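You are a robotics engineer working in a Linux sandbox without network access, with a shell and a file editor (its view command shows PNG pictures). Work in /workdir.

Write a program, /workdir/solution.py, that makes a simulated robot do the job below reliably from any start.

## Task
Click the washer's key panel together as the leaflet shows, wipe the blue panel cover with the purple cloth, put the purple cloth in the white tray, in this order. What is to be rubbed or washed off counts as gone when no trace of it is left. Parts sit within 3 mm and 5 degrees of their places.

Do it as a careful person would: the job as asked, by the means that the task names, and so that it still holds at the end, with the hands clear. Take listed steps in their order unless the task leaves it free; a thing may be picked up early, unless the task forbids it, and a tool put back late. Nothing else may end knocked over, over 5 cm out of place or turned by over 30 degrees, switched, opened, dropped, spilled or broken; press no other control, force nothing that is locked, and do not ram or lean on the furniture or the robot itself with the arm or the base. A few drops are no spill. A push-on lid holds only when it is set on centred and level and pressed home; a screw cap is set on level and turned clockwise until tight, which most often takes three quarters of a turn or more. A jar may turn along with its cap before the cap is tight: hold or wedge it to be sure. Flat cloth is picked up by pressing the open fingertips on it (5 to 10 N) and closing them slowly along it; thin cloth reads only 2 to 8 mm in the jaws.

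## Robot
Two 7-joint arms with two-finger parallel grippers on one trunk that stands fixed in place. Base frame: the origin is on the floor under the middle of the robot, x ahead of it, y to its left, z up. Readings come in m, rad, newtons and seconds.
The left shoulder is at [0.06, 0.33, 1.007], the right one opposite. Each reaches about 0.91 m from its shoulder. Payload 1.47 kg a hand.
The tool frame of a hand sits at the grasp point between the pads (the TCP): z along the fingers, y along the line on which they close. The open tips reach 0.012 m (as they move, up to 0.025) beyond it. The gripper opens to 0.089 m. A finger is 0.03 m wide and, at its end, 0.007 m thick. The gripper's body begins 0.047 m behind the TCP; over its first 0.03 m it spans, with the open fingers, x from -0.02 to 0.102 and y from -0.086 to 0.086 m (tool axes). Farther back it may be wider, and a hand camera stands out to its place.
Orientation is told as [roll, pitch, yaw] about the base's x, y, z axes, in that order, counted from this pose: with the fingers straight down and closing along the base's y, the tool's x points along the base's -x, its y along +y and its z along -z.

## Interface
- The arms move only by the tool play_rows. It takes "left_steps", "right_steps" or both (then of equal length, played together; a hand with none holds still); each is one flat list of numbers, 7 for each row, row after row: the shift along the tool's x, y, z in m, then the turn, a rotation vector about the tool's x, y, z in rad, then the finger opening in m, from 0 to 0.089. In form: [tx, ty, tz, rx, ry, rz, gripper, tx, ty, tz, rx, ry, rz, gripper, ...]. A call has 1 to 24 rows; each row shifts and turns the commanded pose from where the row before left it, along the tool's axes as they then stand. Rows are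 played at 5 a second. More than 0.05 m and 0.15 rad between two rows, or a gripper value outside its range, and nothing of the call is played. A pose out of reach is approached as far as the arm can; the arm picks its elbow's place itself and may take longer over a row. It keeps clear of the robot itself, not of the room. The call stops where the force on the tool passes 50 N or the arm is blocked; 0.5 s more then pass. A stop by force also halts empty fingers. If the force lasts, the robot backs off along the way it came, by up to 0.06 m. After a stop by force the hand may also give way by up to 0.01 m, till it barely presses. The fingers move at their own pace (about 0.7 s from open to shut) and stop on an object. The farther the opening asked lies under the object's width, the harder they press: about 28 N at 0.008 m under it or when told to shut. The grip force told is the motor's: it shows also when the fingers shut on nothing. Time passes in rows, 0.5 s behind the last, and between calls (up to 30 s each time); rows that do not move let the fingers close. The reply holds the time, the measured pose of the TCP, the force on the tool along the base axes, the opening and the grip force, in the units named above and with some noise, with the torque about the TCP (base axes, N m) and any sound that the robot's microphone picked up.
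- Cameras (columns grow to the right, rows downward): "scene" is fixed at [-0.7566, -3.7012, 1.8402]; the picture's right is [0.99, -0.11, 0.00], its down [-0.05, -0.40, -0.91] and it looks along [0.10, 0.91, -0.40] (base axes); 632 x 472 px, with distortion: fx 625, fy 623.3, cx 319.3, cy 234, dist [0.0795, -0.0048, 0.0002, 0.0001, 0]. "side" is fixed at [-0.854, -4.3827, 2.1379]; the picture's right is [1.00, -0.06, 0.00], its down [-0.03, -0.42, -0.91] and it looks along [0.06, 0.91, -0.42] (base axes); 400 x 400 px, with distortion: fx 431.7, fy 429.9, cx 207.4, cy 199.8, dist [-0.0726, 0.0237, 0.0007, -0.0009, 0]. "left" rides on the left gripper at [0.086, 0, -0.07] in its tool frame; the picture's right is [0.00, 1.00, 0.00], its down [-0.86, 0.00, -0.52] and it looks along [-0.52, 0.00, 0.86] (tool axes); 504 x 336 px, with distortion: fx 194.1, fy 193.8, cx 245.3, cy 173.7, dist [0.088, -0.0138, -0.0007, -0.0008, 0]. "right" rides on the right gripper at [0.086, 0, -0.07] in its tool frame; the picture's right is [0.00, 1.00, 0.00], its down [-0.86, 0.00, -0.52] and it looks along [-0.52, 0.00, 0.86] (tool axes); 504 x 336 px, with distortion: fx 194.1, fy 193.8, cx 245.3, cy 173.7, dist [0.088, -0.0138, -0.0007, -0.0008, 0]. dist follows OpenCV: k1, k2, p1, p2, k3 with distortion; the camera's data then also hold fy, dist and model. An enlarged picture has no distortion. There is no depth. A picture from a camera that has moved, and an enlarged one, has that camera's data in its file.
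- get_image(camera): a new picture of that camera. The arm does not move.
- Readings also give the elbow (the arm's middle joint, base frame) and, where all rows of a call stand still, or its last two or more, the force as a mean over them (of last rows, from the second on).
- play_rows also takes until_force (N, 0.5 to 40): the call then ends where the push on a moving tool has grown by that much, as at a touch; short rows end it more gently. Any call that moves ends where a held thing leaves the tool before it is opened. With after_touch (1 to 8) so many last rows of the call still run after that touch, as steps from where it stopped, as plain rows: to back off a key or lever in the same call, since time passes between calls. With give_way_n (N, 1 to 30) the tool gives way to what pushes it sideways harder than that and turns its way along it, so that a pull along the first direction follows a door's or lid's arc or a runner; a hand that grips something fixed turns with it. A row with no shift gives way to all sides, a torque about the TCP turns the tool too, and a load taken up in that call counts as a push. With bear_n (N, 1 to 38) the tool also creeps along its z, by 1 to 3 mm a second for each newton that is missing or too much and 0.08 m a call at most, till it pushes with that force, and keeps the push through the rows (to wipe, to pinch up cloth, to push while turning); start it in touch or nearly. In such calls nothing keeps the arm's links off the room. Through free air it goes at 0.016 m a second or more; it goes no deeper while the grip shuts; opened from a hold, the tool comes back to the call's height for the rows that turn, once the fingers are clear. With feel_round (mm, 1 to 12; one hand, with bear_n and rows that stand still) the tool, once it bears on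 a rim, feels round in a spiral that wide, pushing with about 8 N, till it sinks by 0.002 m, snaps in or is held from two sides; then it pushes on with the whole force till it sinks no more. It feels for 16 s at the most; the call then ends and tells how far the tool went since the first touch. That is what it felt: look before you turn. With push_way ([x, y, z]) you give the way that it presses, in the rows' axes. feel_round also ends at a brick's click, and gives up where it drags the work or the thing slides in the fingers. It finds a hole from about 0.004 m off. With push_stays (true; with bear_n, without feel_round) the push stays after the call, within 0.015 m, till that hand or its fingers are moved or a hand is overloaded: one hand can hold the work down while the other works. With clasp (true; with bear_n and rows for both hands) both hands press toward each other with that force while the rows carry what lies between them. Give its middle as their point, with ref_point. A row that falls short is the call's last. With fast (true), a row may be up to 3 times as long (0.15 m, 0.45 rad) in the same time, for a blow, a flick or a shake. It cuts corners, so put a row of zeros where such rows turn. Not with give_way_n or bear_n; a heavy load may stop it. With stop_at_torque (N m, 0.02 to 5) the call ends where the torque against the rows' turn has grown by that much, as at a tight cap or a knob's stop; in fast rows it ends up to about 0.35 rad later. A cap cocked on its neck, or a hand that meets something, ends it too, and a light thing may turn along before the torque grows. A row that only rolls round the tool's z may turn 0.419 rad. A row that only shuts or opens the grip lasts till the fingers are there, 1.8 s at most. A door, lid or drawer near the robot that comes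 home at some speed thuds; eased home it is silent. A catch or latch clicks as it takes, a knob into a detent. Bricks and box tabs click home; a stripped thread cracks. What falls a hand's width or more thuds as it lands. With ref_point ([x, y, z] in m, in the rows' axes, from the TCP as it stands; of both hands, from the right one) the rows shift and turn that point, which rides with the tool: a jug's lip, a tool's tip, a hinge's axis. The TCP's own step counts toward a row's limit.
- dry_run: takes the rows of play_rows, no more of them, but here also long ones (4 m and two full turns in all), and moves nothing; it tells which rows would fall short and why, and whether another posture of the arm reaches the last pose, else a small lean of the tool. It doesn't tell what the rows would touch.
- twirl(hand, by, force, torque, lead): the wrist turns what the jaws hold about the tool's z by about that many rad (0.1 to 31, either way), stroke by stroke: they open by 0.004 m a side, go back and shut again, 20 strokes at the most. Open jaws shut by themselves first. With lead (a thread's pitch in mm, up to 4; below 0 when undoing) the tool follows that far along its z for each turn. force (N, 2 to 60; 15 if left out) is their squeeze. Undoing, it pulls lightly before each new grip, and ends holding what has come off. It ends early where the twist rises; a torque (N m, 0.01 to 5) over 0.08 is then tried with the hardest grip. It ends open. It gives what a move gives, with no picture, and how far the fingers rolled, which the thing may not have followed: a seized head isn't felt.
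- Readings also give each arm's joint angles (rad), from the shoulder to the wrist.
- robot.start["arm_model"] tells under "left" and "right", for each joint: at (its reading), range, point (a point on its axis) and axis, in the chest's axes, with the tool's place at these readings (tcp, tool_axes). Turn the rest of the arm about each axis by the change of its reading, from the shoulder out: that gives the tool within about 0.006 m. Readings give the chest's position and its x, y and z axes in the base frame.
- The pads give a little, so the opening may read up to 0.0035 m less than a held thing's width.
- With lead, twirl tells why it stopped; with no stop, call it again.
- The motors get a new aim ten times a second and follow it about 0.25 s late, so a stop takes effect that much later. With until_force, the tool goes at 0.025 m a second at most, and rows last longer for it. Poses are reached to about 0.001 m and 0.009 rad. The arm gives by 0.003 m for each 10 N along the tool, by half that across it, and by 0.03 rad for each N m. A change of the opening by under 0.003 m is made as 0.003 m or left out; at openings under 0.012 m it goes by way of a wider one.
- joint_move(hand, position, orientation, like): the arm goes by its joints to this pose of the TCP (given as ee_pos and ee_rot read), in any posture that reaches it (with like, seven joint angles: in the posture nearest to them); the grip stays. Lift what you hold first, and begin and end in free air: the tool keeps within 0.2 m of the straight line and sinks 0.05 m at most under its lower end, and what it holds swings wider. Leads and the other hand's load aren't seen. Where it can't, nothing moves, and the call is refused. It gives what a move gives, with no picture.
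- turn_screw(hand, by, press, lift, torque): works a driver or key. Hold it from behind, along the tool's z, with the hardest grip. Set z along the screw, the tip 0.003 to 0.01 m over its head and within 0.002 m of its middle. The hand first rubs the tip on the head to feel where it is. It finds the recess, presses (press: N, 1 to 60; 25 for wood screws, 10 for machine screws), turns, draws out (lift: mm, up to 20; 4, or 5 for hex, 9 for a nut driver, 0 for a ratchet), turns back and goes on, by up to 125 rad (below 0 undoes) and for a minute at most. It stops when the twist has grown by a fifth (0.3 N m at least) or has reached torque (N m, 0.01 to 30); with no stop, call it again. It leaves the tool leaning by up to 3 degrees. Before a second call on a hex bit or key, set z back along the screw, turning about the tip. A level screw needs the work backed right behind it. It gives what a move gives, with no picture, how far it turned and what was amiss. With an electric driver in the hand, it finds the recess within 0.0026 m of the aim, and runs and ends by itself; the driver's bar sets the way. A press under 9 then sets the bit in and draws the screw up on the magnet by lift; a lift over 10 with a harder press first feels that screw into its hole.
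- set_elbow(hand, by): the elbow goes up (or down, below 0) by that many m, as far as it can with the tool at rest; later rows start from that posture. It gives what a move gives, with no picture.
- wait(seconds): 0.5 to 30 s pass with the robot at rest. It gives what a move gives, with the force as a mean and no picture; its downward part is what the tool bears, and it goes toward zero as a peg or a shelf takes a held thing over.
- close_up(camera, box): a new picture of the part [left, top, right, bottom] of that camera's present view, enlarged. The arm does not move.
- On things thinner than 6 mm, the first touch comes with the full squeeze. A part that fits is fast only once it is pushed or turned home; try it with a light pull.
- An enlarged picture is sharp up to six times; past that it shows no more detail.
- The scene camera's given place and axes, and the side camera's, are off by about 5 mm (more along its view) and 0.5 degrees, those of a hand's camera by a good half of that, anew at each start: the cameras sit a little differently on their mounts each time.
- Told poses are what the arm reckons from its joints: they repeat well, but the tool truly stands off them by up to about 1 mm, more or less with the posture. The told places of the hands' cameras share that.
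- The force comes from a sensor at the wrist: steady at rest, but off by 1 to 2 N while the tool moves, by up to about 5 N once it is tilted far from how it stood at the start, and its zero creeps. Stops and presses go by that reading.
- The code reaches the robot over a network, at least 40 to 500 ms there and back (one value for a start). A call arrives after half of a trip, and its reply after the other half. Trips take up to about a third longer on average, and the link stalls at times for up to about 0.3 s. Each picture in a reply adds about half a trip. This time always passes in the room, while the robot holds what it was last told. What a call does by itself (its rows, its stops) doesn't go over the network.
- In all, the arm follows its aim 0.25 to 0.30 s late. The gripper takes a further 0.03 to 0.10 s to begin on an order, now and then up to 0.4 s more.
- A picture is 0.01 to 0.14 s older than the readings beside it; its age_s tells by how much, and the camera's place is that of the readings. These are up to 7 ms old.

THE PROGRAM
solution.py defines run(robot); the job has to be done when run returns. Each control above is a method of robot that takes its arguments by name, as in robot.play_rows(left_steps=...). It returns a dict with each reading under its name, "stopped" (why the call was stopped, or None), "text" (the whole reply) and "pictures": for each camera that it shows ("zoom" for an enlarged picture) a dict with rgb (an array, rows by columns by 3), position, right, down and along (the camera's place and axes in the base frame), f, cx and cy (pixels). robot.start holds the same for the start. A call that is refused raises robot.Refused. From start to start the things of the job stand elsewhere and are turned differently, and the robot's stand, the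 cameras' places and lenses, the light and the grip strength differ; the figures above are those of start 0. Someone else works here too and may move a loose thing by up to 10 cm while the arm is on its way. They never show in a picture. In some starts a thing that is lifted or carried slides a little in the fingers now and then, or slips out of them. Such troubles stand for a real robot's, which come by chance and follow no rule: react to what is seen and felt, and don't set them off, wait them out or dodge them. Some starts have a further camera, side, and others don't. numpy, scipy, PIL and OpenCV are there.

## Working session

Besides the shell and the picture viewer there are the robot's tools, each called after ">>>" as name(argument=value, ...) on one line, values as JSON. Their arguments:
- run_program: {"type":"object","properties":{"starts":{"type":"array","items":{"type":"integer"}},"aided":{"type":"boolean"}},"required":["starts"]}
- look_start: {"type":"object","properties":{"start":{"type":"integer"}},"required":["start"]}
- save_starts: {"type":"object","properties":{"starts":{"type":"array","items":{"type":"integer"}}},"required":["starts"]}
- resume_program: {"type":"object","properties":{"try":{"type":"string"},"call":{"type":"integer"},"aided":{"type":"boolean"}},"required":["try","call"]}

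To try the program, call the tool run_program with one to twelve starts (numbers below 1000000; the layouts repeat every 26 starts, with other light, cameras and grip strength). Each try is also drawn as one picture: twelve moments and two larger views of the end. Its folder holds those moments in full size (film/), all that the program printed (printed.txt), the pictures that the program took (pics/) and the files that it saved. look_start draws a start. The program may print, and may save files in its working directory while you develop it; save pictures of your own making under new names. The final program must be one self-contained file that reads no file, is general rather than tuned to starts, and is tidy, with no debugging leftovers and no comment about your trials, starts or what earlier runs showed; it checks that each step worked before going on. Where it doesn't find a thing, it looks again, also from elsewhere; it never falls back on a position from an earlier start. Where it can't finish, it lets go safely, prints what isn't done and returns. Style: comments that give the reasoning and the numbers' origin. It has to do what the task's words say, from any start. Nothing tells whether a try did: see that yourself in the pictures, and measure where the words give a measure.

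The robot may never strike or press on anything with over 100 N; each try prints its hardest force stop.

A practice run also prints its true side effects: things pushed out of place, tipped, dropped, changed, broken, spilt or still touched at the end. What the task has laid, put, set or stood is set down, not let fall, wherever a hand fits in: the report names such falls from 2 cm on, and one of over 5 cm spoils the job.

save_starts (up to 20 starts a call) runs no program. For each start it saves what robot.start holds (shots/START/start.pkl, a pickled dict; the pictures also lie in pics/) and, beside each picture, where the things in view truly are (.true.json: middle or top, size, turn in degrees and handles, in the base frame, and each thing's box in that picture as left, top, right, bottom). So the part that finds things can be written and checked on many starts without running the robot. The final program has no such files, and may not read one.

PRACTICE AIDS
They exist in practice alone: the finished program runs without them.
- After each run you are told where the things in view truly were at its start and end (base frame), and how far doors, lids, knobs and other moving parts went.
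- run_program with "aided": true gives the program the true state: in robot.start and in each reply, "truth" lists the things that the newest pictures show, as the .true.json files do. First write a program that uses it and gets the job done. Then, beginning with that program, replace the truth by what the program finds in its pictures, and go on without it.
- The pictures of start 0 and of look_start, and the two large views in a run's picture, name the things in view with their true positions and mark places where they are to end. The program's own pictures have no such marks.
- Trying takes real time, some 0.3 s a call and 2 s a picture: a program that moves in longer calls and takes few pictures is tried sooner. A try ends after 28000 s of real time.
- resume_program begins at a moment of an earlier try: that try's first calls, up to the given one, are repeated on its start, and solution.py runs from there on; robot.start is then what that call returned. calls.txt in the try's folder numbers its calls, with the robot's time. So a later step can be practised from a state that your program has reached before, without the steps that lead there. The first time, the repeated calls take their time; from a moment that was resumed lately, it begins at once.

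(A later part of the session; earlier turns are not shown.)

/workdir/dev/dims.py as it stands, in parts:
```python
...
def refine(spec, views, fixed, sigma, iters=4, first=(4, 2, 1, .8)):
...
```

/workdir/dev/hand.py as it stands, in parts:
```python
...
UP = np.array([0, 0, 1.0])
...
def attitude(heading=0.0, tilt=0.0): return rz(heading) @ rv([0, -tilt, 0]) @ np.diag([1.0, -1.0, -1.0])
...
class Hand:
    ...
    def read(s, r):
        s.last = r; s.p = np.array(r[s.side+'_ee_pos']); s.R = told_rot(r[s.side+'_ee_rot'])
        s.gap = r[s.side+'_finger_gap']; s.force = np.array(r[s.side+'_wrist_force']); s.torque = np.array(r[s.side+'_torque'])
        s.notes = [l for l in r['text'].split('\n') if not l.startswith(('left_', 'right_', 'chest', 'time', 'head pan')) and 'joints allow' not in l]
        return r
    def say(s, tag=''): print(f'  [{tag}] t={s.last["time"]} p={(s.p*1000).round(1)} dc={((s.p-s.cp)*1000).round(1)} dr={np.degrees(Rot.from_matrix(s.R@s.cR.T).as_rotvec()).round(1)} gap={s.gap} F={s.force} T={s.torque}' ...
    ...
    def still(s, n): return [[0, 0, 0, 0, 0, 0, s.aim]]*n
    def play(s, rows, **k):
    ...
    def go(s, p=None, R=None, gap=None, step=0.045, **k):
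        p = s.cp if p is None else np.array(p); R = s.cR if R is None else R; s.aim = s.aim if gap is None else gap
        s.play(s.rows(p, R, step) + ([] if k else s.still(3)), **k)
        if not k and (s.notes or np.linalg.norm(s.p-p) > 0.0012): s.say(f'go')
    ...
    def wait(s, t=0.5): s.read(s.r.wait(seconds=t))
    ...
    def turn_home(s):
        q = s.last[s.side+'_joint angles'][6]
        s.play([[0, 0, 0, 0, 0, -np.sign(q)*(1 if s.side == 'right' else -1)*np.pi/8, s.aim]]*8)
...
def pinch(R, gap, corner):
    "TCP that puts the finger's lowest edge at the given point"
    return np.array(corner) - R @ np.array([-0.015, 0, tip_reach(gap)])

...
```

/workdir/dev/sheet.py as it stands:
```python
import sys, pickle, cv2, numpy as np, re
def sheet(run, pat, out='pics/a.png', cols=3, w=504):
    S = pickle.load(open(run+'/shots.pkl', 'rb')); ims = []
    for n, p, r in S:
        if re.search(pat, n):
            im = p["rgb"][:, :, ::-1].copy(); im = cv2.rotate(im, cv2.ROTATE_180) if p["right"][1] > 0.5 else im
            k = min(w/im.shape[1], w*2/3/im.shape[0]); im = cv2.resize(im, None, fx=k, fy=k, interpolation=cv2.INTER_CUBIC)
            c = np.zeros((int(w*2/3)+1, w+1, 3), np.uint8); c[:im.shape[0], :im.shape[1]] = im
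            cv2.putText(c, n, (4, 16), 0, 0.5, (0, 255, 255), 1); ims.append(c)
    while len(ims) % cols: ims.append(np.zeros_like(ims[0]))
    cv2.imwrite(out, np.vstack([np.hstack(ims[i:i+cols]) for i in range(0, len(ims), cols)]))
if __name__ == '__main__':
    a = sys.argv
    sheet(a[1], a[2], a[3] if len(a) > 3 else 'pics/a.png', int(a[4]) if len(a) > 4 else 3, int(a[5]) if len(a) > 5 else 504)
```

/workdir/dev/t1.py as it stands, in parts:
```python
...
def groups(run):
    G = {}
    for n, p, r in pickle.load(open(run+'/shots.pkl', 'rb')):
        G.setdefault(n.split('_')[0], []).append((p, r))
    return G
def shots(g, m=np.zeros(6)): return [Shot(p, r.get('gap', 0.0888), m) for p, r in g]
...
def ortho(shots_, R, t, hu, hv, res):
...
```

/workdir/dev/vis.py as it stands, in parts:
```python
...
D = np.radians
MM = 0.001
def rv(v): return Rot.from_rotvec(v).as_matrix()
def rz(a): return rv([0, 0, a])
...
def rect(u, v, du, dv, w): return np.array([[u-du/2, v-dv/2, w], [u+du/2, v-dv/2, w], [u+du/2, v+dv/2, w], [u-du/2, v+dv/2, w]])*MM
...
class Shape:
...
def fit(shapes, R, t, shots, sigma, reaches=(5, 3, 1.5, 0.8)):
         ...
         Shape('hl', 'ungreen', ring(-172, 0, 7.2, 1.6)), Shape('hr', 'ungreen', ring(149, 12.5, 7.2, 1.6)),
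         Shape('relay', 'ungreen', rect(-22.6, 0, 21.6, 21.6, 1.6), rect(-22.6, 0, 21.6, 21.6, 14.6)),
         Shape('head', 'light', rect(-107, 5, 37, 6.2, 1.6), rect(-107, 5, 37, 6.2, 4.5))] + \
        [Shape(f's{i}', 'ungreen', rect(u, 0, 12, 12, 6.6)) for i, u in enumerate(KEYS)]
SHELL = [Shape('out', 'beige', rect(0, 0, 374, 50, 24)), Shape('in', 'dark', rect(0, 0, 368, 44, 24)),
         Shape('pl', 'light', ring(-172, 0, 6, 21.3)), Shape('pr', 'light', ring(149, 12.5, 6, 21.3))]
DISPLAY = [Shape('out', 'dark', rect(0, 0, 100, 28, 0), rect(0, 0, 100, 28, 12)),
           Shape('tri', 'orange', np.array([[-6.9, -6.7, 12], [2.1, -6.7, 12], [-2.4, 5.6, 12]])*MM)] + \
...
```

```bash
cd /workdir; head -n 42 $(ls -d runs/* | tail -1)/printed.txt
```

```text
  [settle] t=7.6 p=[722.2  49.9 851. ] dc=[-0.5 -0.1 -0.7] dr=[0.1 0.  0.1] gap=0.0888 F=[ 0.3  0.1 -0.5] T=[-0.02  0.   -0.01] []
  [settle] t=8.7 p=[722.2  49.9 851.3] dc=[-0.5 -0.1 -0.4] dr=[ 0.  0. -0.] gap=0.0888 F=[ 0.2  0.1 -0.5] T=[-0.02 -0.02 -0.01] []
  [settle] t=9.8 p=[722.2  49.9 851.3] dc=[-0.5 -0.1 -0.4] dr=[ 0.  0. -0.] gap=0.0888 F=[ 0.2  0.  -0.5] T=[-0.01 -0.02  0.  ] []
shell [758.39  48.27 751.39] [ -0.06  -0.11 -90.04] 0.865414710485133
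board [666.86 112.27 739.98] [  0.23  -0.19 -87.35] 0.8175965665236051
  [down] t=16.4 p=[661.4 134.9 771.1] dc=[-0.   0.3 -0.2] dr=[ 0.  -0.1  0.2] gap=0.0296 F=[ 0.3  0.3 -0.1] T=[-0.04  0.03 -0.01] []
  [grip] t=17.8 p=[661.4 134.2 771.2] dc=[-0.  -0.4 -0.1] dr=[ 0.  -0.1  0.1] gap=0.0221 F=[-0.3 -0.3  0.7] T=[0.27 0.04 0.06] []
held expected [757.71  47.91 780.93] [ -0.06   0.11 -90.01] seen [758.07  46.38 781.81] [  1.41  -0.11 -90.04] 0.68 375
held expected [758.27  48.62 781.54] [ -0.08  -0.23 -90.06] seen [758.14  48.33 781.54] [  0.54  -0.15 -90.1 ] 0.69 379
held expected [759.01  48.5  781.1 ] [  0.08   0.35 -90.05] seen [759.09  48.47 781.14] [  0.16   0.4  -90.16] 0.7 384
  [touch] t=30.4 p=[754.9  71.6 791.8] dc=[-0.  -0.5  0. ] dr=[ 0.1 -0.2 -0.2] gap=0.0221 F=[0.1 0.1 0.3] T=[-0.1  -0.02 -0.03] ['stopped in row 13']
    board [758.6   47.6  761.35] [  0.22  -0.1  -90.21]
  [bear 8] t=33.0 p=[755.2  71.4 791.5] dc=[ 0.3 -0.7 -0.3] dr=[ 0.1 -0.7 -0.2] gap=0.0221 F=[-2.1  0.5  7.3] T=[ 0.1  -0.11 -0.04] []
    board [759.18  47.4  761.09] [  0.73  -0.1  -90.21]
  [bear 16] t=35.6 p=[755.7  71.  791.2] dc=[ 0.8 -1.1 -0.6] dr=[ 0.1 -1.2 -0.2] gap=0.0221 F=[-7.7  3.  15.3] T=[ 0.12 -0.13  0.12] []
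    board [759.95  47.   760.82] [  1.25  -0.09 -90.21]
  [bear 24] t=38.2 p=[755.7  70.9 790.8] dc=[ 0.8 -1.2 -1. ] dr=[ 0.  -1.2 -0.2] gap=0.0221 F=[-13.    5.5  22.9] T=[ 0.06  0.01 -0.07] []
    board [759.94  46.84 760.47] [  1.25  -0.2  -90.24]
  [bear 32] t=40.8 p=[755.8  70.9 790.7] dc=[ 0.9 -1.2 -1.1] dr=[ 0.  -1.2 -0.2] gap=0.0221 F=[-17.9   7.   30.6] T=[0.18 0.22 0.01] []
    board [760.04  46.84 760.37] [  1.25  -0.2  -90.24]
  [resync] t=41.8 p=[755.8  70.9 790.7] dc=[ 0.9 -1.2 -1.1] dr=[ 0.  -1.2 -0.2] gap=0.0221 F=[-17.8   7.2  30.5] T=[0.17 0.22 0.  ] []
    board [760.04  46.84 760.37] [  1.25  -0.2  -90.24]
  [open] t=44.1 p=[755.6  71.  790.9] dc=[-0.2  0.1  0.2] dr=[0. 0. 0.] gap=0.0304 F=[ 0.   0.1 -0.1] T=[-0.03  0.   -0.01] []
  [go] t=46.3 p=[755.4  72.2 814.3] dc=[ -0.4   1.3 -26.4] dr=[-0.   1.2 -0. ] gap=0.0304 F=[ 0.2 -0.1 -0.4] T=[0.01 0.01 0.  ] []
  [go] t=48.3 p=[755.4  72.2 814.3] dc=[ -0.4   1.3 -26.4] dr=[-0.   1.2 -0. ] gap=0.0888 F=[ 0.3 -0.1 -0.4] T=[0.01 0.03 0.  ] []
  [go] t=50.1 p=[720.6 149.1 805.9] dc=[ -0.6   0.8 -25.2] dr=[0.1 1.5 0. ] gap=0.0888 F=[ 0.4  0.1 -0.2] T=[-0.02  0.03 -0.01] []
board [758.42  47.48 760.59] [  0.34  -0.32 -90.04] 0.7732558139534884
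shell [758.98  47.27 751.56] [ -0.03  -0.13 -90.06] 0.9420442571127503
  [go] t=53.2 p=[501.  300.5 928.7] dc=[  1.    0.5 -21.3] dr=[-0.1  1.3  0.3] gap=0.0888 F=[ 0.3 -0.1 -0.4] T=[0.   0.04 0.  ] []
  [go] t=56.6 p=[ 724.4 -251.7  817.1] dc=[ 1.7  0.3 -0.6] dr=[ 0.1  0.1 -0.4] gap=0.0888 F=[-0.9  0.1  1.3] T=[-0.03 -0.01 -0.02] []
disp [ 760.15 -252.35  741.03] [   0.14   -0.07 -125.7 ] 0.8852459016393442
  [go] t=59.7 p=[ 761.2 -253.9  816.4] dc=[ 1.8 -0.5 -0.2] dr=[ 0.1 -0.4 -0.3] gap=0.0451 F=[ 0.2 -0.2  0.2] T=[0.02 0.03 0.01] []
  [down] t=62.3 p=[ 761.7 -254.   768.1] dc=[ 2.3 -0.6 -0.5] dr=[ 0.1 -0.4 -0.3] gap=0.0451 F=[ 0.4 -0.1  0.4] T=[0.   0.07 0.  ] []
  [grip] t=63.7 p=[ 761.7 -254.1  768.2] dc=[ 2.3 -0.7 -0.4] dr=[ 0.1  0.1 -0.3] gap=0.028 F=[0.2 0.  0.1] T=[0.   0.03 0.  ] []
  [go] t=66.5 p=[ 761.3 -252.7  918.6] dc=[1.9 0.7 0. ] dr=[ 0.1  0.1 -0.3] gap=0.028 F=[ 0.   0.  -0.2] T=[-0.01  0.   -0.01] []
  [go] t=70.0 p=[ 604.8    0.3 1006.9] dc=[ 2.5  0.8 -0.3] dr=[-0.2 -0.3 -0.2] gap=0.028 F=[ 0.5 -0.2 -0.5] T=[0.04 0.08 0.01] []
  [go] t=71.8 p=[500.3 250.6 879.4] dc=[  0.3   0.6 -20.6] dr=[-0.   1.4  0.4] gap=0.0888 F=[ 0.1 -0.2 -0.4] T=[0.02 0.01 0.  ] []
  [go] t=73.2 p=[500.3 250.6 879.5] dc=[  0.3   0.6 -20.5] dr=[-0.   1.4  0.4] gap=0.0888 F=[ 0.2 -0.1 -0.3] T=[0.01 0.01 0.  ] []
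  [go] t=76.2 p=[564.6 -24.9 908.1] dc=[ 2.3  0.8 -0.7] dr=[-0.  -0.1 -0.2] gap=0.028 F=[1.9 0.5 2. ] T=[-0.31  0.03  0.26] []
  [go] t=79.2 p=[550.5 220.7 878. ] dc=[  0.5   0.7 -22. ] dr=[0.1 1.3 0.3] gap=0.0888 F=[-0.3  0.1 -0.9] T=[-0.11 -0.1   0.04] []
  [go] t=81.6 p=[561.7 130.8 822.5] dc=[  1.7   0.8 -17.5] dr=[1.6 0.6 0.4] gap=0.0888 F=[-0.2  1.6  8.7] T=[ 0.97 -0.22  0.11] []
  [go] t=84.8 p=[551.5 300.2 928.2] dc=[  1.5   0.2 -21.8] dr=[-0.   1.4  0.1] gap=0.0888 F=[-0.1  0.  -0.6] T=[-0.06 -0.06  0.02] []
```

```bash
cd /workdir; python3 dev/sheet.py runs/008_start1 '^(under|under_0|hd0_0|dtouch|end2|end2_0)$' pics/a.png
```

```text
(no output)
```

View /workdir/pics/a.png

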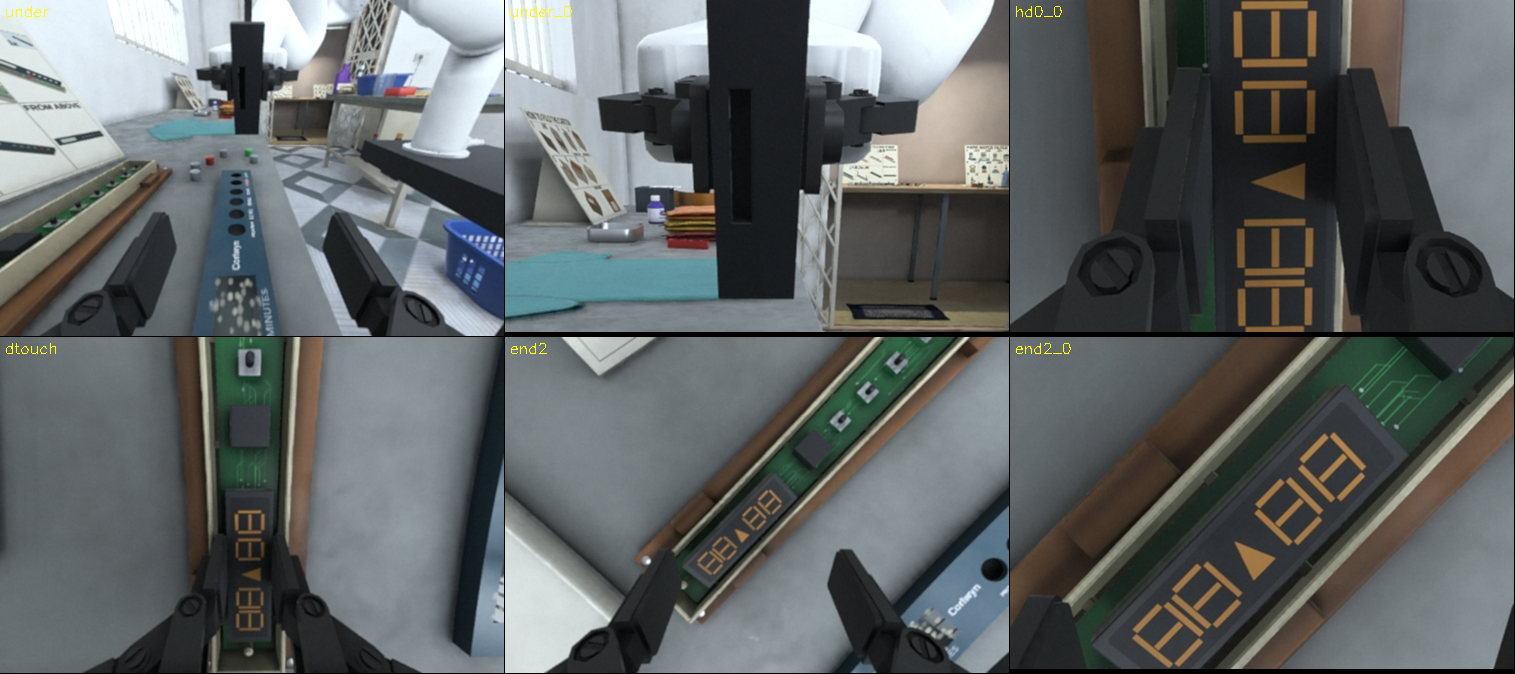

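```bash
cd /workdir; python3 - <<'EOF'
import sys; sys.path.insert(0,'dev')
from t1 import *
np.set_printoptions(suppress=True, precision=4)
G=groups('runs/008_start1'); M=pickle.load(open('dev/mounts006.pkl','rb'))
ss=shots(G['under'],M['L'])
R0=rv([D(70),0,0])@rz(D(-90))
best=None
for dx in (-6,-3,0,3,6):
  for dz in (-6,-3,0,3,6):
    f=fit(DISPLAY[:1],R0,np.array([.56+dx*MM,0,.9+dz*MM]),ss,[.01,.004,.01,.03,.03,.03],(4,3,2,1))
    if best is None or f.n>best.n: best=f
f=best; print(f.t,f.share,np.degrees(Rot.from_matrix(f.R@R0.T).as_rotvec()))
im=ortho(ss,f.R,f.t,55,17,0.1); im=np.clip(im.astype(float)*3,0,255).astype(np.uint8)
for k in range(-50,51,10): cv2.line(im,(int((k+55)*10),0),(int((k+55)*10),15),(0,255,255))
for k in range(-10,11,5): cv2.line(im,(0,int((17-k)*10)),(15,int((17-k)*10)),(0,255,255))
G=groups('runs/006_start1')
a=cv2.resize(G['Lbd3'][1][0]['rgb'][:,:,::-1],(550,367))
G=groups('runs/008_start1')
b=cv2.resize(G['end'][2][0]['rgb'][:,:,::-1],(550,367))
cv2.imwrite('pics/a.png',np.vstack([im,np.hstack([a,b])]))
EOF
```

```text
[ 0.5633 -0.0009  0.8996] 0.7479674796747967 [0.3297 0.4509 0.4262]
```

View /workdir/pics/a.png

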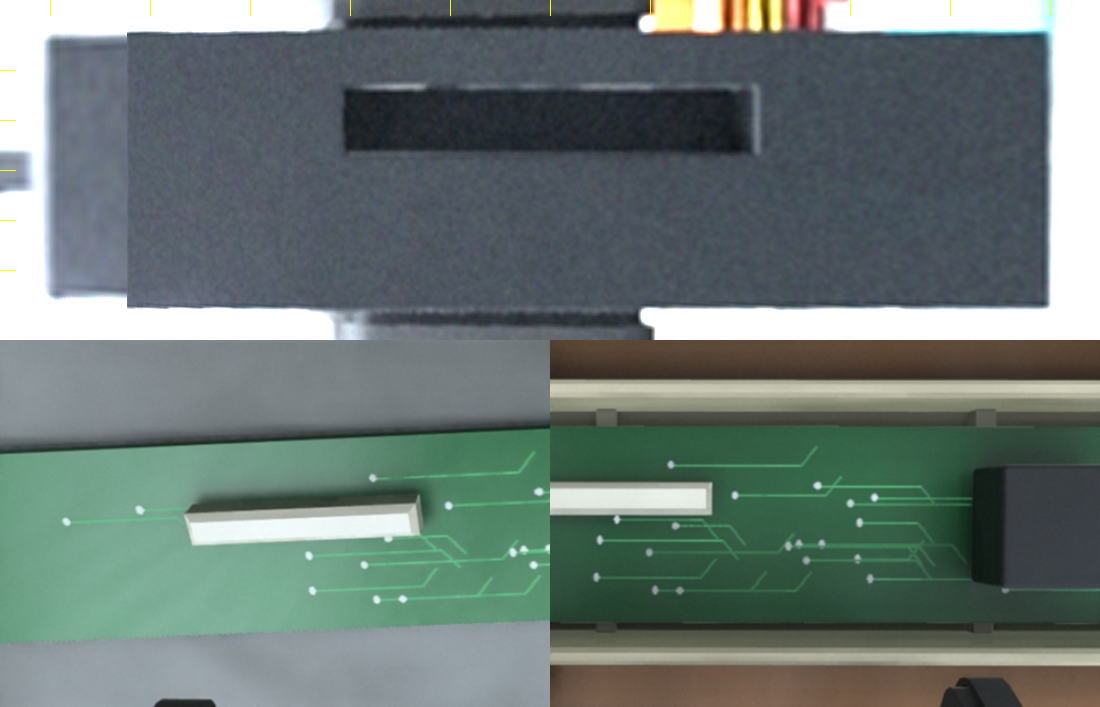

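```bash
cd /workdir; python3 - <<'EOF'
import sys; sys.path.insert(0,'dev')
from dims import *
np.set_printoptions(suppress=True, precision=4)
G=groups('runs/006_start1'); M=pickle.load(open('dev/mounts006.pkl','rb'))
# side-by-side orthos at several heights show at which height a feature stands still
rows=[]
def strip(n, shapes, R, t, w, u0, hu, hv, res):
    ss=shots(G[n],M[n[0]]); f=fit(shapes,R,t,ss,[.003,.003,.002,.005,.005,.02],(3,2,1))
    return ortho(ss,f.R,f.t+f.R@np.array([u0,0,w])*MM,hu,hv,res)
for w in (4,6,8):
    prof=[]
    for n in ('Lsh0','Lsh1','Rsh1'):
        im=strip(n,SHELL,rz(D(-90)),np.array([.76,.05,.752]),w,0,187,5,0.1).astype(float).mean((0,2))
        g=np.convolve(im,[1,1,1,0,-1,-1,-1],'same')
        from scipy.signal import find_peaks
        pk=find_peaks(np.abs(g),height=9,distance=12)[0]
        print(w,n,[f"{'+' if g[p]>0 else '-'}{p*.1-187:.1f}" for p in pk if 10<p<3730])
K = (10, 40, 70, 100, 133, 165)
spec = [('out', 'green', 'rect', (0, 0, 360, 38, 1.6), 0), ('hl', 'ungreen', 'ring', (-172, 0, 7.2, 7.2, 1.6), None), ('hr', 'ungreen', 'ring', (149, 12.5, 7.2, 7.2, 1.6), None),
            ('relay', 'ungreen', 'rect', (-22.5, 0, 22, 22, 14.6), 1.6), ('head', 'ungreen', 'rect', (-107, 5, 39, 6, 5), 1.6), ('headtop', 'light', 'rect', (-107, 5, 36, 4, 6.5), None)] + [(f's{i}', 'ungreen', 'rect', (u, 0, 12, 12, 6.6), None) for i, u in enumerate(K)]
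names = [n for n in G if 'bd' in n and n != 'Rbd3']
V = [(shots(G[n], M[n[0]]), rz(D(-87.4)), np.array([.667, .112, .74])) for n in names]
G8=groups('runs/008_start1'); V.append((shots(G8['end'],M['L']),rz(D(-90)),np.array([.7584,.0475,.7605])))
G7=groups('runs/007_start1'); V.append((shots(G7['end'],M['L']),rz(D(-90.2)),np.array([.759,.0465,.76])))
spec, poses = refine(spec, V, dict(out=(0, 1, 2, 4), hl=(4,), hr=(4,),**{f's{i}':(0,1) for i in range(6)}), [.003, .003, .001, .005, .005, .02], 5,(2,1))
ims=[]
for ss,(R,t) in zip([v[0] for v in V],poses):
    ims.append(ortho(ss,R,t+R@np.array([-107,5,1.6])*MM,30,8,0.1))
cv2.imwrite('pics/a.png',np.vstack([np.hstack([ims[0],ims[3]]),np.hstack([ims[-2],ims[-1]])]))
EOF
```

```text
4 Lsh0 ['--184.2', '+-177.0', '+-175.6', '--172.4', '--170.7', '--169.3', '+-162.3', '--158.1', '+-154.9', '--124.0', '--108.4', '+-106.4', '--102.6', '--36.5', '--32.6', '+-30.7', '-18.7', '-22.3', '+25.6', '-29.3', '-78.5', '-81.8', '-86.8']
4 Lsh1 ['--184.8', '+-169.8', '+-168.5', '+-165.7', '--161.7', '+-157.9', '+-156.0', '--139.0', '+-110.0', '--105.5', '+-103.7', '+-102.5', '+-100.5', '+-32.6', '--28.8', '+-26.9', '+-24.5', '-20.1', '-21.3', '+23.4', '-27.4', '-80.2', '-82.5', '+85.0', '-89.1', '+122.6', '-160.5', '-161.9', '-163.8', '+166.9', '-170.9', '+172.6', '-180.5', '-184.6']
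4 Rsh1 ['--185.7', '+-169.7', '+-166.0', '--162.0', '+-158.9', '+-156.3', '--125.4', '+-109.9', '--106.0', '+-103.8', '+-100.8', '+-32.8', '--28.8', '+24.2', '-27.8', '-80.4', '-83.6', '+85.5', '-89.5', '+121.3', '-159.8', '-161.2', '-163.8', '+166.9', '-170.9', '-181.5', '-184.6']
6 Lsh0 ['--183.9', '+-176.7', '+-175.4', '--172.3', '--170.6', '--169.1', '+-162.3', '--158.1', '+-154.9', '--124.3', '--108.9', '+-106.9', '--103.1', '--37.7', '--33.7', '+-31.9', '-17.0', '-20.5', '+23.8', '-27.5', '-76.2', '-79.5', '-84.4']
6 Lsh1 ['--184.8', '--183.0', '+-168.1', '+-166.9', '+-164.1', '--160.1', '+-156.3', '+-154.5', '--137.6', '+-109.0', '--104.4', '+-102.7', '+-101.5', '+-99.5', '+-32.2', '--28.5', '+-26.6', '+-24.2', '-18.8', '-21.0', '+23.4', '-27.2', '-79.4', '-81.6', '+84.1', '-88.1', '+121.4', '-158.9', '-160.2', '-162.1', '+165.2', '-169.2', '+170.8', '-178.7', '-182.8']
6 Rsh1 ['--183.8', '+-168.0', '+-164.2', '--160.3', '+-157.2', '+-154.7', '--124.1', '+-108.8', '--104.9', '+-102.8', '+-99.7', '+-32.4', '--28.5', '+24.0', '-27.6', '-79.6', '-82.8', '+84.6', '-88.6', '+120.1', '-158.2', '-159.6', '-162.1', '+165.2', '-169.2', '-179.6', '-182.7']
8 Lsh0 ['--183.6', '+-176.5', '+-175.2', '--172.1', '--170.4', '--169.0', '+-162.2', '--158.0', '+-156.0', '+-154.8', '--124.6', '--109.3', '+-107.3', '--103.6', '--38.8', '--34.9', '+-33.1', '-15.3', '-18.8', '+22.1', '-25.7', '-73.9', '-77.2', '-82.1']
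8 Lsh1 ['--181.2', '+-166.5', '+-165.2', '+-162.5', '--158.6', '+-154.8', '+-153.0', '--136.2', '+-107.9', '--103.4', '+-101.7', '+-100.5', '+-98.6', '+-31.9', '--28.2', '+-26.4', '+-24.1', '-19.6', '-20.8', '+22.8', '-26.8', '-78.5', '-80.8', '+83.2', '-87.2', '+120.2', '-157.3', '-158.6', '-160.5', '+163.5', '-167.4', '+169.1', '-176.9', '-180.9']
8 Rsh1 ['--181.9', '+-166.2', '+-162.5', '--158.6', '+-155.6', '+-153.1', '--122.8', '+-107.6', '--103.8', '+-101.7', '+-98.7', '+-32.1', '--28.1', '+23.8', '-27.3', '-78.7', '-81.9', '+83.7', '-87.7', '+118.8', '-156.5', '-157.9', '-160.4', '+163.5', '-167.4', '-177.7', '-180.8']
   out [ -0.     0.   360.    37.88   1.6 ]
   hl [-171.89   -0.02    6.86    7.67    1.6 ]
   hr [148.94  12.45   7.07   7.38   1.6 ]
   relay [-23.24   0.12  21.32  21.83  14.81]
   head [-106.51    5.05   38.14    6.55    4.35]
   headtop [-107.      4.4    36.52    4.81    5.  ]
   s0 [10.    0.   12.   12.16  6.01]
   s1 [40.    0.   12.04 12.04  6.54]
   s2 [70.   -0.   12.03 11.98  6.67]
   s3 [100.    -0.    12.03  11.99   6.71]
   s4 [133.    -0.    12.    11.97   7.5 ]
   s5 [165.    -0.    12.09  12.01   7.26]
```

View /workdir/pics/a.png

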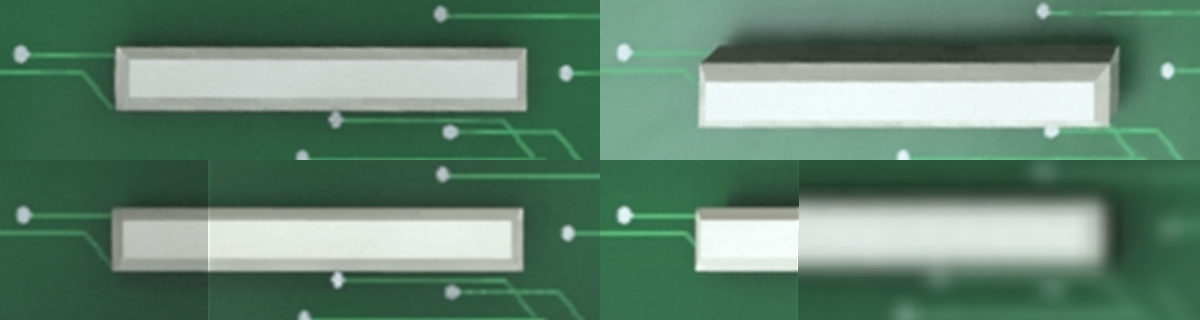

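```bash
cd /workdir; python3 - <<'EOF'
s=open('dev/vis.py').read()
s=s.replace("Shape('head', 'light', rect(-107, 5, 37, 6.2, 1.6), rect(-107, 5, 37, 6.2, 4.5))","Shape('head', 'ungreen', rect(-105, 5, 40, 6, 1.6), rect(-105, 5, 40, 6, 5), rect(-105, 5, 37.6, 3.6, 6.2))").replace("-22.6, 0, 21.6, 21.6","-22.8, 0, 21.8, 21.8")
open('dev/vis.py','w').write(s)
EOF
cat > dev/ex6.py <<'EOF'
def run(robot):
    R = Hand(robot, 'right'); L = Hand(robot, 'left')
    L.turn_home(); R.turn_home(); data = []
    for H, spot, head, tilt in ((L, [0.76, 0.275], 0, 15), (L, [0.52, 0.29], -90, 30), (R, [0.74, -0.37], 0, 22), (R, [0.62, -0.08], 0, 22)):
        A = attitude(D(head), D(tilt)); H.go(pinch(A, 0, spot+[0.88]), A, 0.0); H.go(pinch(A, 0, spot+[0.75]), A); H.wait(0.5)
        W0 = np.r_[H.force, H.torque]; d0 = H.p - H.cp
        H.go(H.cp - UP*0.015, step=0.001, until_force=2); H.say('touch'); p0 = H.cp.copy()
        for d, r in (([0, 0, -5], 0), ([0, 0, -10], 0), ([-3, 0, -10], 0), ([-6, 0, -15], 0), ([-6, 3, -15], 0), ([-6, -3, -15], 0), ([-5, 0, -15], 0.02), ([-3, 0, -10], 0), ([0, 0, -3], 0)):
            H.play(H.rows(p0 + np.array(d)*MM, rv([0, r, 0]) @ A, 0.002) + H.still(4)); H.say(str(d))
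            data.append(dict(side=H.side, q=H.last[H.side+'_joint angles'], d=np.r_[H.p-H.cp, Rot.from_matrix(H.R @ H.cR.T).as_rotvec()], W=np.r_[H.force, H.torque]-W0, p=H.p))
        H.go(p0 + UP*0.13, A)
    pickle.dump((robot.start['arm_model'], data), open('comp.pkl', 'wb'))
EOF
cat dev/vis.py dev/hand.py dev/ex6.py > solution.py
```

```text
(no output)
```

>>> run_program(starts=[1])

```text
start 1: the program ran to its end; ended at 118 s after 58 calls; force stops 0; side effects: none; picture: runs/009_start1/film.png
truly, at the start (base frame, m): green circuit board middle [0.668, 0.113, 0.747], turned -87.0 degrees; black display block middle [0.76, -0.252, 0.746], turned -126.0 degrees; blue panel cover middle [0.572, 0.05, 0.747], turned -86.0 degrees; silver key cap middle [0.624, -0.27, 0.75], turned 175.0 degrees; silver key cap middle [0.661, -0.128, 0.75], turned 178.0 degrees; silver key cap middle [0.546, -0.228, 0.75], turned -179.0 degrees; silver key cap middle [0.671, -0.169, 0.75], turned -159.0 degrees; red key cap middle [0.649, -0.215, 0.75], turned 168.0 degrees; green key cap middle [0.558, -0.283, 0.75], turned 152.0 degrees; purple cloth middle [0.62, 0.382, 0.743], its own corners [[0.53, 0.426, 0.742], [0.531, 0.425, 0.745], [0.71, 0.421, 0.745], [0.709, 0.424, 0.742]], 56% lying open; panel tray top [0.86, 0.385, 0.744], turned -90.0 degrees; teal t-shirt middle [0.771, -0.689, 0.742], its own corners (two of the hem, then the upper outer ends) [[0.565, -0.887, 0.742], [0.518, -0.557, 0.742], [0.85, -0.424, 0.743], [0.92, -0.923, 0.743]], the middle of its top edge [0.972, -0.661, 0.742], 100% lying open
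truly, at the end (base frame, m): green circuit board middle [0.668, 0.113, 0.747], turned -87.0 degrees; black display block middle [0.76, -0.252, 0.746], turned -126.0 degrees; blue panel cover middle [0.572, 0.05, 0.747], turned -86.0 degrees; silver key cap middle [0.624, -0.27, 0.75], turned 175.0 degrees; silver key cap middle [0.661, -0.128, 0.75], turned 178.0 degrees; silver key cap middle [0.546, -0.228, 0.75], turned -179.0 degrees; silver key cap middle [0.671, -0.169, 0.75], turned -159.0 degrees; red key cap middle [0.649, -0.215, 0.75], turned 168.0 degrees; green key cap middle [0.558, -0.283, 0.75], turned 152.0 degrees; purple cloth middle [0.62, 0.382, 0.743], its own corners [[0.53, 0.426, 0.742], [0.531, 0.425, 0.745], [0.71, 0.421, 0.745], [0.709, 0.424, 0.742]], 56% lying open; panel tray top [0.86, 0.385, 0.744], turned -90.0 degrees; beige panel shell middle [0.76, 0.05, 0.764], turned -90.0 degrees; leaflet middle [0.995, -0.064, 0.873], turned -101.0 degrees; white tray middle [0.86, 0.385, 0.755], turned -90.0 degrees
=[-0.09 -0.04  0.  ] []
  [[-6, -3, -15]] t=82.5 p=[ 746.4 -371.2  768.3] dc=[ 7.6  1.8 15. ] dr=[-0.  -1.1 -0.1] gap=0.0 F=[ 1.   2.2 15.3] T=[ 0.03 -0.03 -0.05] []
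  [[-5, 0, -15]] t=84.3 p=[ 746.9 -371.2  768.2] dc=[ 7.1 -1.2 14.9] dr=[-0.1 -1.1 -0.1] gap=0.0 F=[ 0.6  0.  15.9] T=[-0.04  0.03 -0.02] []
  [[-3, 0, -10]] t=86.3 p=[ 746.6 -371.1  768.3] dc=[ 4.8 -1.1 10. ] dr=[-0.4 -0.7 -0.2] gap=0.0 F=[-0.3 -0.1 11. ] T=[-0.02  0.02 -0.02] []
  [[0, 0, -3]] t=88.6 p=[ 746.9 -371.1  768.3] dc=[ 2.1 -1.1  3. ] dr=[-0.3 -0.1 -0.1] gap=0.0 F=[-0.6  0.1  4.6] T=[ 0.    0.02 -0.02] []
  [go] t=90.4 p=[ 746.6 -370.8  898.4] dc=[ 1.8 -0.8  0.1] dr=[-0.3 -0.  -0.1] gap=0.0 F=[-0.4  0.   0.6] T=[-0.02 -0.03 -0.02] []
  [go] t=93.0 p=[627.6 -80.4 907.4] dc=[ 2.8 -0.4 -0.7] dr=[-0.3  0.1 -0.1] gap=0.0 F=[-0.9  0.   0.7] T=[-0.01 -0.09 -0.01] []
  [go] t=94.8 p=[627.4 -80.5 777. ] dc=[ 2.6 -0.5 -1.1] dr=[-0.3  0.1 -0.1] gap=0.0 F=[-0.6  0.2  1. ] T=[-0.04 -0.02 -0.03] []
  [touch] t=98.6 p=[627.4 -80.7 768.4] dc=[ 2.6 -0.7  0. ] dr=[-0.3  0.1 -0.1] gap=0.0 F=[-0.8 -0.2  1.2] T=[ 0.   -0.06 -0.01] ['stopped in row 11']
  [[0, 0, -5]] t=100.6 p=[627.5 -80.7 768.3] dc=[ 2.7 -0.7  4.9] dr=[-0.3  0.1 -0.1] gap=0.0 F=[-4.7 -2.2  9.3] T=[-0.05  0.09  0.01] []
  [[0, 0, -10]] t=102.6 p=[627.5 -80.7 768.3] dc=[ 2.7 -0.7  9.9] dr=[-0.3  0.1 -0.1] gap=0.0 F=[-9.1 -4.3 17.4] T=[-0.1   0.23  0.02] []
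  [[-3, 0, -10]] t=104.4 p=[627.3 -80.7 768.3] dc=[ 5.5 -0.7  9.9] dr=[-0.1 -0.4 -0.1] gap=0.0 F=[-3.3 -2.6 14.8] T=[-0.07  0.06  0.03] []
  [[-6, 0, -15]] t=106.4 p=[627.1 -80.9 768.4] dc=[ 8.3 -0.9 15. ] dr=[ 0.2 -0.9 -0.4] gap=0.0 F=[-1.6 -3.6 19.9] T=[-0.1   0.04  0.03] []
  [[-6, 3, -15]] t=108.2 p=[627.1 -80.8 768.4] dc=[ 8.3 -3.8 15. ] dr=[-0.  -0.8 -0.5] gap=0.0 F=[-2.1 -6.6 21. ] T=[-0.18  0.07  0.05] []
  [[-6, -3, -15]] t=110.2 p=[627.  -81.  768.4] dc=[ 8.2  2.  15. ] dr=[ 0.5 -0.9 -0.3] gap=0.0 F=[-0.9 -0.7 18.9] T=[-0.02  0.04 -0.03] []
  [[-5, 0, -15]] t=112.1 p=[627.6 -80.9 768.3] dc=[ 7.8 -0.9 14.9] dr=[ 0.4 -0.9 -0.5] gap=0.0 F=[-2.8 -3.8 20.6] T=[-0.14  0.11  0.01] []
  [[-3, 0, -10]] t=114.1 p=[627.3 -80.8 768.3] dc=[ 5.5 -0.8  9.9] dr=[ 0.2 -0.4 -0.3] gap=0.0 F=[-2.6 -2.7 14.4] T=[-0.06  0.11  0.  ] []
  [[0, 0, -3]] t=116.3 p=[627.5 -80.7 768.3] dc=[ 2.7 -0.7  2.9] dr=[-0.  -0.  -0.3] gap=0.0 F=[-2.6 -1.3  6.3] T=[-0.02  0.08 -0.01] []
  [go] t=118.1 p=[627.  -80.7 898.7] dc=[ 2.2 -0.7  0.3] dr=[-0.  -0.  -0.2] gap=0.0 F=[-0.5  0.2  1.2] T=[-0.05 -0.01 -0.03] []
```

```bash
cd /workdir; cat > dev/comp.py <<'EOF'
import pickle, sys, numpy as np, glob
from scipy.spatial.transform import Rotation as Rot
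from scipy.optimize import nnls
np.set_printoptions(suppress=True, precision=2, linewidth=150)
model, data = pickle.load(open(sorted(glob.glob('runs/*/comp.pkl'))[-1], 'rb'))
def jac(m, q):
    R, t, P, A = np.eye(3), np.zeros(3), [], []
    for a, p, dq in zip(np.array(m['axis']), np.array(m['point']), np.array(q)-m['at']):
        P.append(R @ p + t); A.append(R @ a); Q = Rot.from_rotvec(a*dq).as_matrix(); t = t + R @ (p - Q @ p); R = R @ Q
    tcp = R @ m['tcp'] + t; A = np.array(A)
    return np.vstack([np.cross(A, tcp-np.array(P)).T, A.T])
A = []; b = []; wt = np.array([1, 1, 1, .25, .25, .25])*1000
for d in data:
    J = jac(model[d['side']], d['q']); A.append(J*(J.T @ d['W'])*wt[:, None]); b.append(d['d']*wt)
c, r = nnls(np.vstack(A), np.concatenate(b)); print('K', 1/np.maximum(c, 1e-6), 'rms', r/np.sqrt(len(b)*6))
for a, bb, d in list(zip(A, b, data))[::2]: print(d['W'], bb, a @ c - bb)
EOF
python3 dev/comp.py
```

```text
K [    541.53     503.69     702.88    5936.99 1000000.      4564.04      18.81] rms 1.4337844552375705
[-3.5   0.4   7.   -0.02  0.2  -0.01] [-0.51  0.    4.9  -0.    1.2   0.15] [ 2.43  0.19  0.56 -0.38 -3.12 -0.01]
[-1.   -0.2  11.   -0.03  0.16  0.01] [ 2.99  0.    9.9  -0.24 -1.3   0.08] [ 0.73 -0.35  0.54 -0.65 -2.43  0.29]
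[ 3.3  -2.5  14.   -0.09  0.06  0.04] [ 5.49 -2.8  15.2  -1.21 -3.8  -0.43] [-0.21 -0.42 -0.05 -0.55 -1.65  0.61]
[ 0.3   0.2  15.4  -0.01  0.14  0.01] [ 4.99  0.1  15.   -0.72 -4.55  0.21] [ 0.58  0.31  0.39 -0.4  -0.98  0.44]
[-1.9   0.4   4.4  -0.02  0.13  0.  ] [-0.01  0.1   3.1  -0.    0.45  0.4 ] [ 1.28  0.28  0.44 -0.24 -1.7  -0.13]
[-9.5   0.1  23.1   0.    0.31  0.02] [-0.1   0.35  9.9   0.4   1.08 -0.57] [ 3.9  -1.1  -2.5  -0.4  -3.91  2.11]
[-2.   -1.8  26.5  -0.06  0.12  0.01] [ 5.5   0.35 14.9   0.63 -3.04 -0.7 ] [ 0.3  -2.06 -4.09 -0.62 -2.45  0.52]
[-3.1   1.8  26.8   0.06  0.14 -0.05] [ 5.5   3.25 14.9   1.39 -3.04 -0.46] [ 0.46 -2.31 -4.19 -1.13 -2.7   1.1 ]
[-2.7  -0.4  17.7  -0.02  0.12 -0.01] [ 2.7   0.45  9.9  -0.36 -1.08 -1.57] [ 0.99 -1.1  -3.02  0.41 -2.34  1.76]
[-4.1   0.1   7.2   0.03  0.17  0.01] [ 1.69 -1.2   4.9  -0.23  0.49 -0.99] [ 0.2   0.88  0.4   0.12 -2.44  0.9 ]
[ 0.2  -0.4  10.3   0.01  0.08  0.  ] [ 4.79 -1.2  10.   -0.7  -3.01 -0.68] [-1.09  0.38  0.04  0.45 -0.77  0.43]
[ 1.6  -2.7  14.3  -0.03  0.03  0.03] [ 7.59 -4.1  15.   -1.62 -4.75 -1.57] [-2.35 -0.09 -0.41  0.73 -0.73  0.77]
[ 1.4  -0.3  15.    0.02  0.1   0.01] [ 7.09 -1.2  14.9  -0.47 -5.01 -0.58] [-1.5   0.53  0.17  0.12 -0.67  0.48]
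[ 0.2  -0.2   3.7   0.06  0.09  0.01] [ 2.09 -1.1   3.   -1.16 -0.51 -0.32] [-0.78  0.79  0.57  1.14 -0.83  0.08]
[-8.6  -4.4  16.5  -0.06  0.25  0.05] [ 2.69 -0.7   9.9  -1.16  0.49 -0.57] [ 1.01  1.59 -0.48  2.71 -3.84  1.01]
[-1.1  -3.7  19.   -0.06  0.06  0.06] [ 8.29 -0.9  15.    0.68 -4.01 -1.61] [-1.55 -0.22 -1.18  1.55 -1.11  0.96]
[-0.4  -0.8  18.    0.02  0.06  0.  ] [ 8.19  2.   15.    2.06 -4.02 -1.29] [-2.68 -0.36 -1.27  0.88 -0.97  0.68]
[-2.1  -2.8  13.5  -0.02  0.13  0.03] [ 5.49 -0.8   9.9   0.69 -1.76 -1.36] [-1.1   0.35 -0.52  0.93 -1.69  0.84]
```

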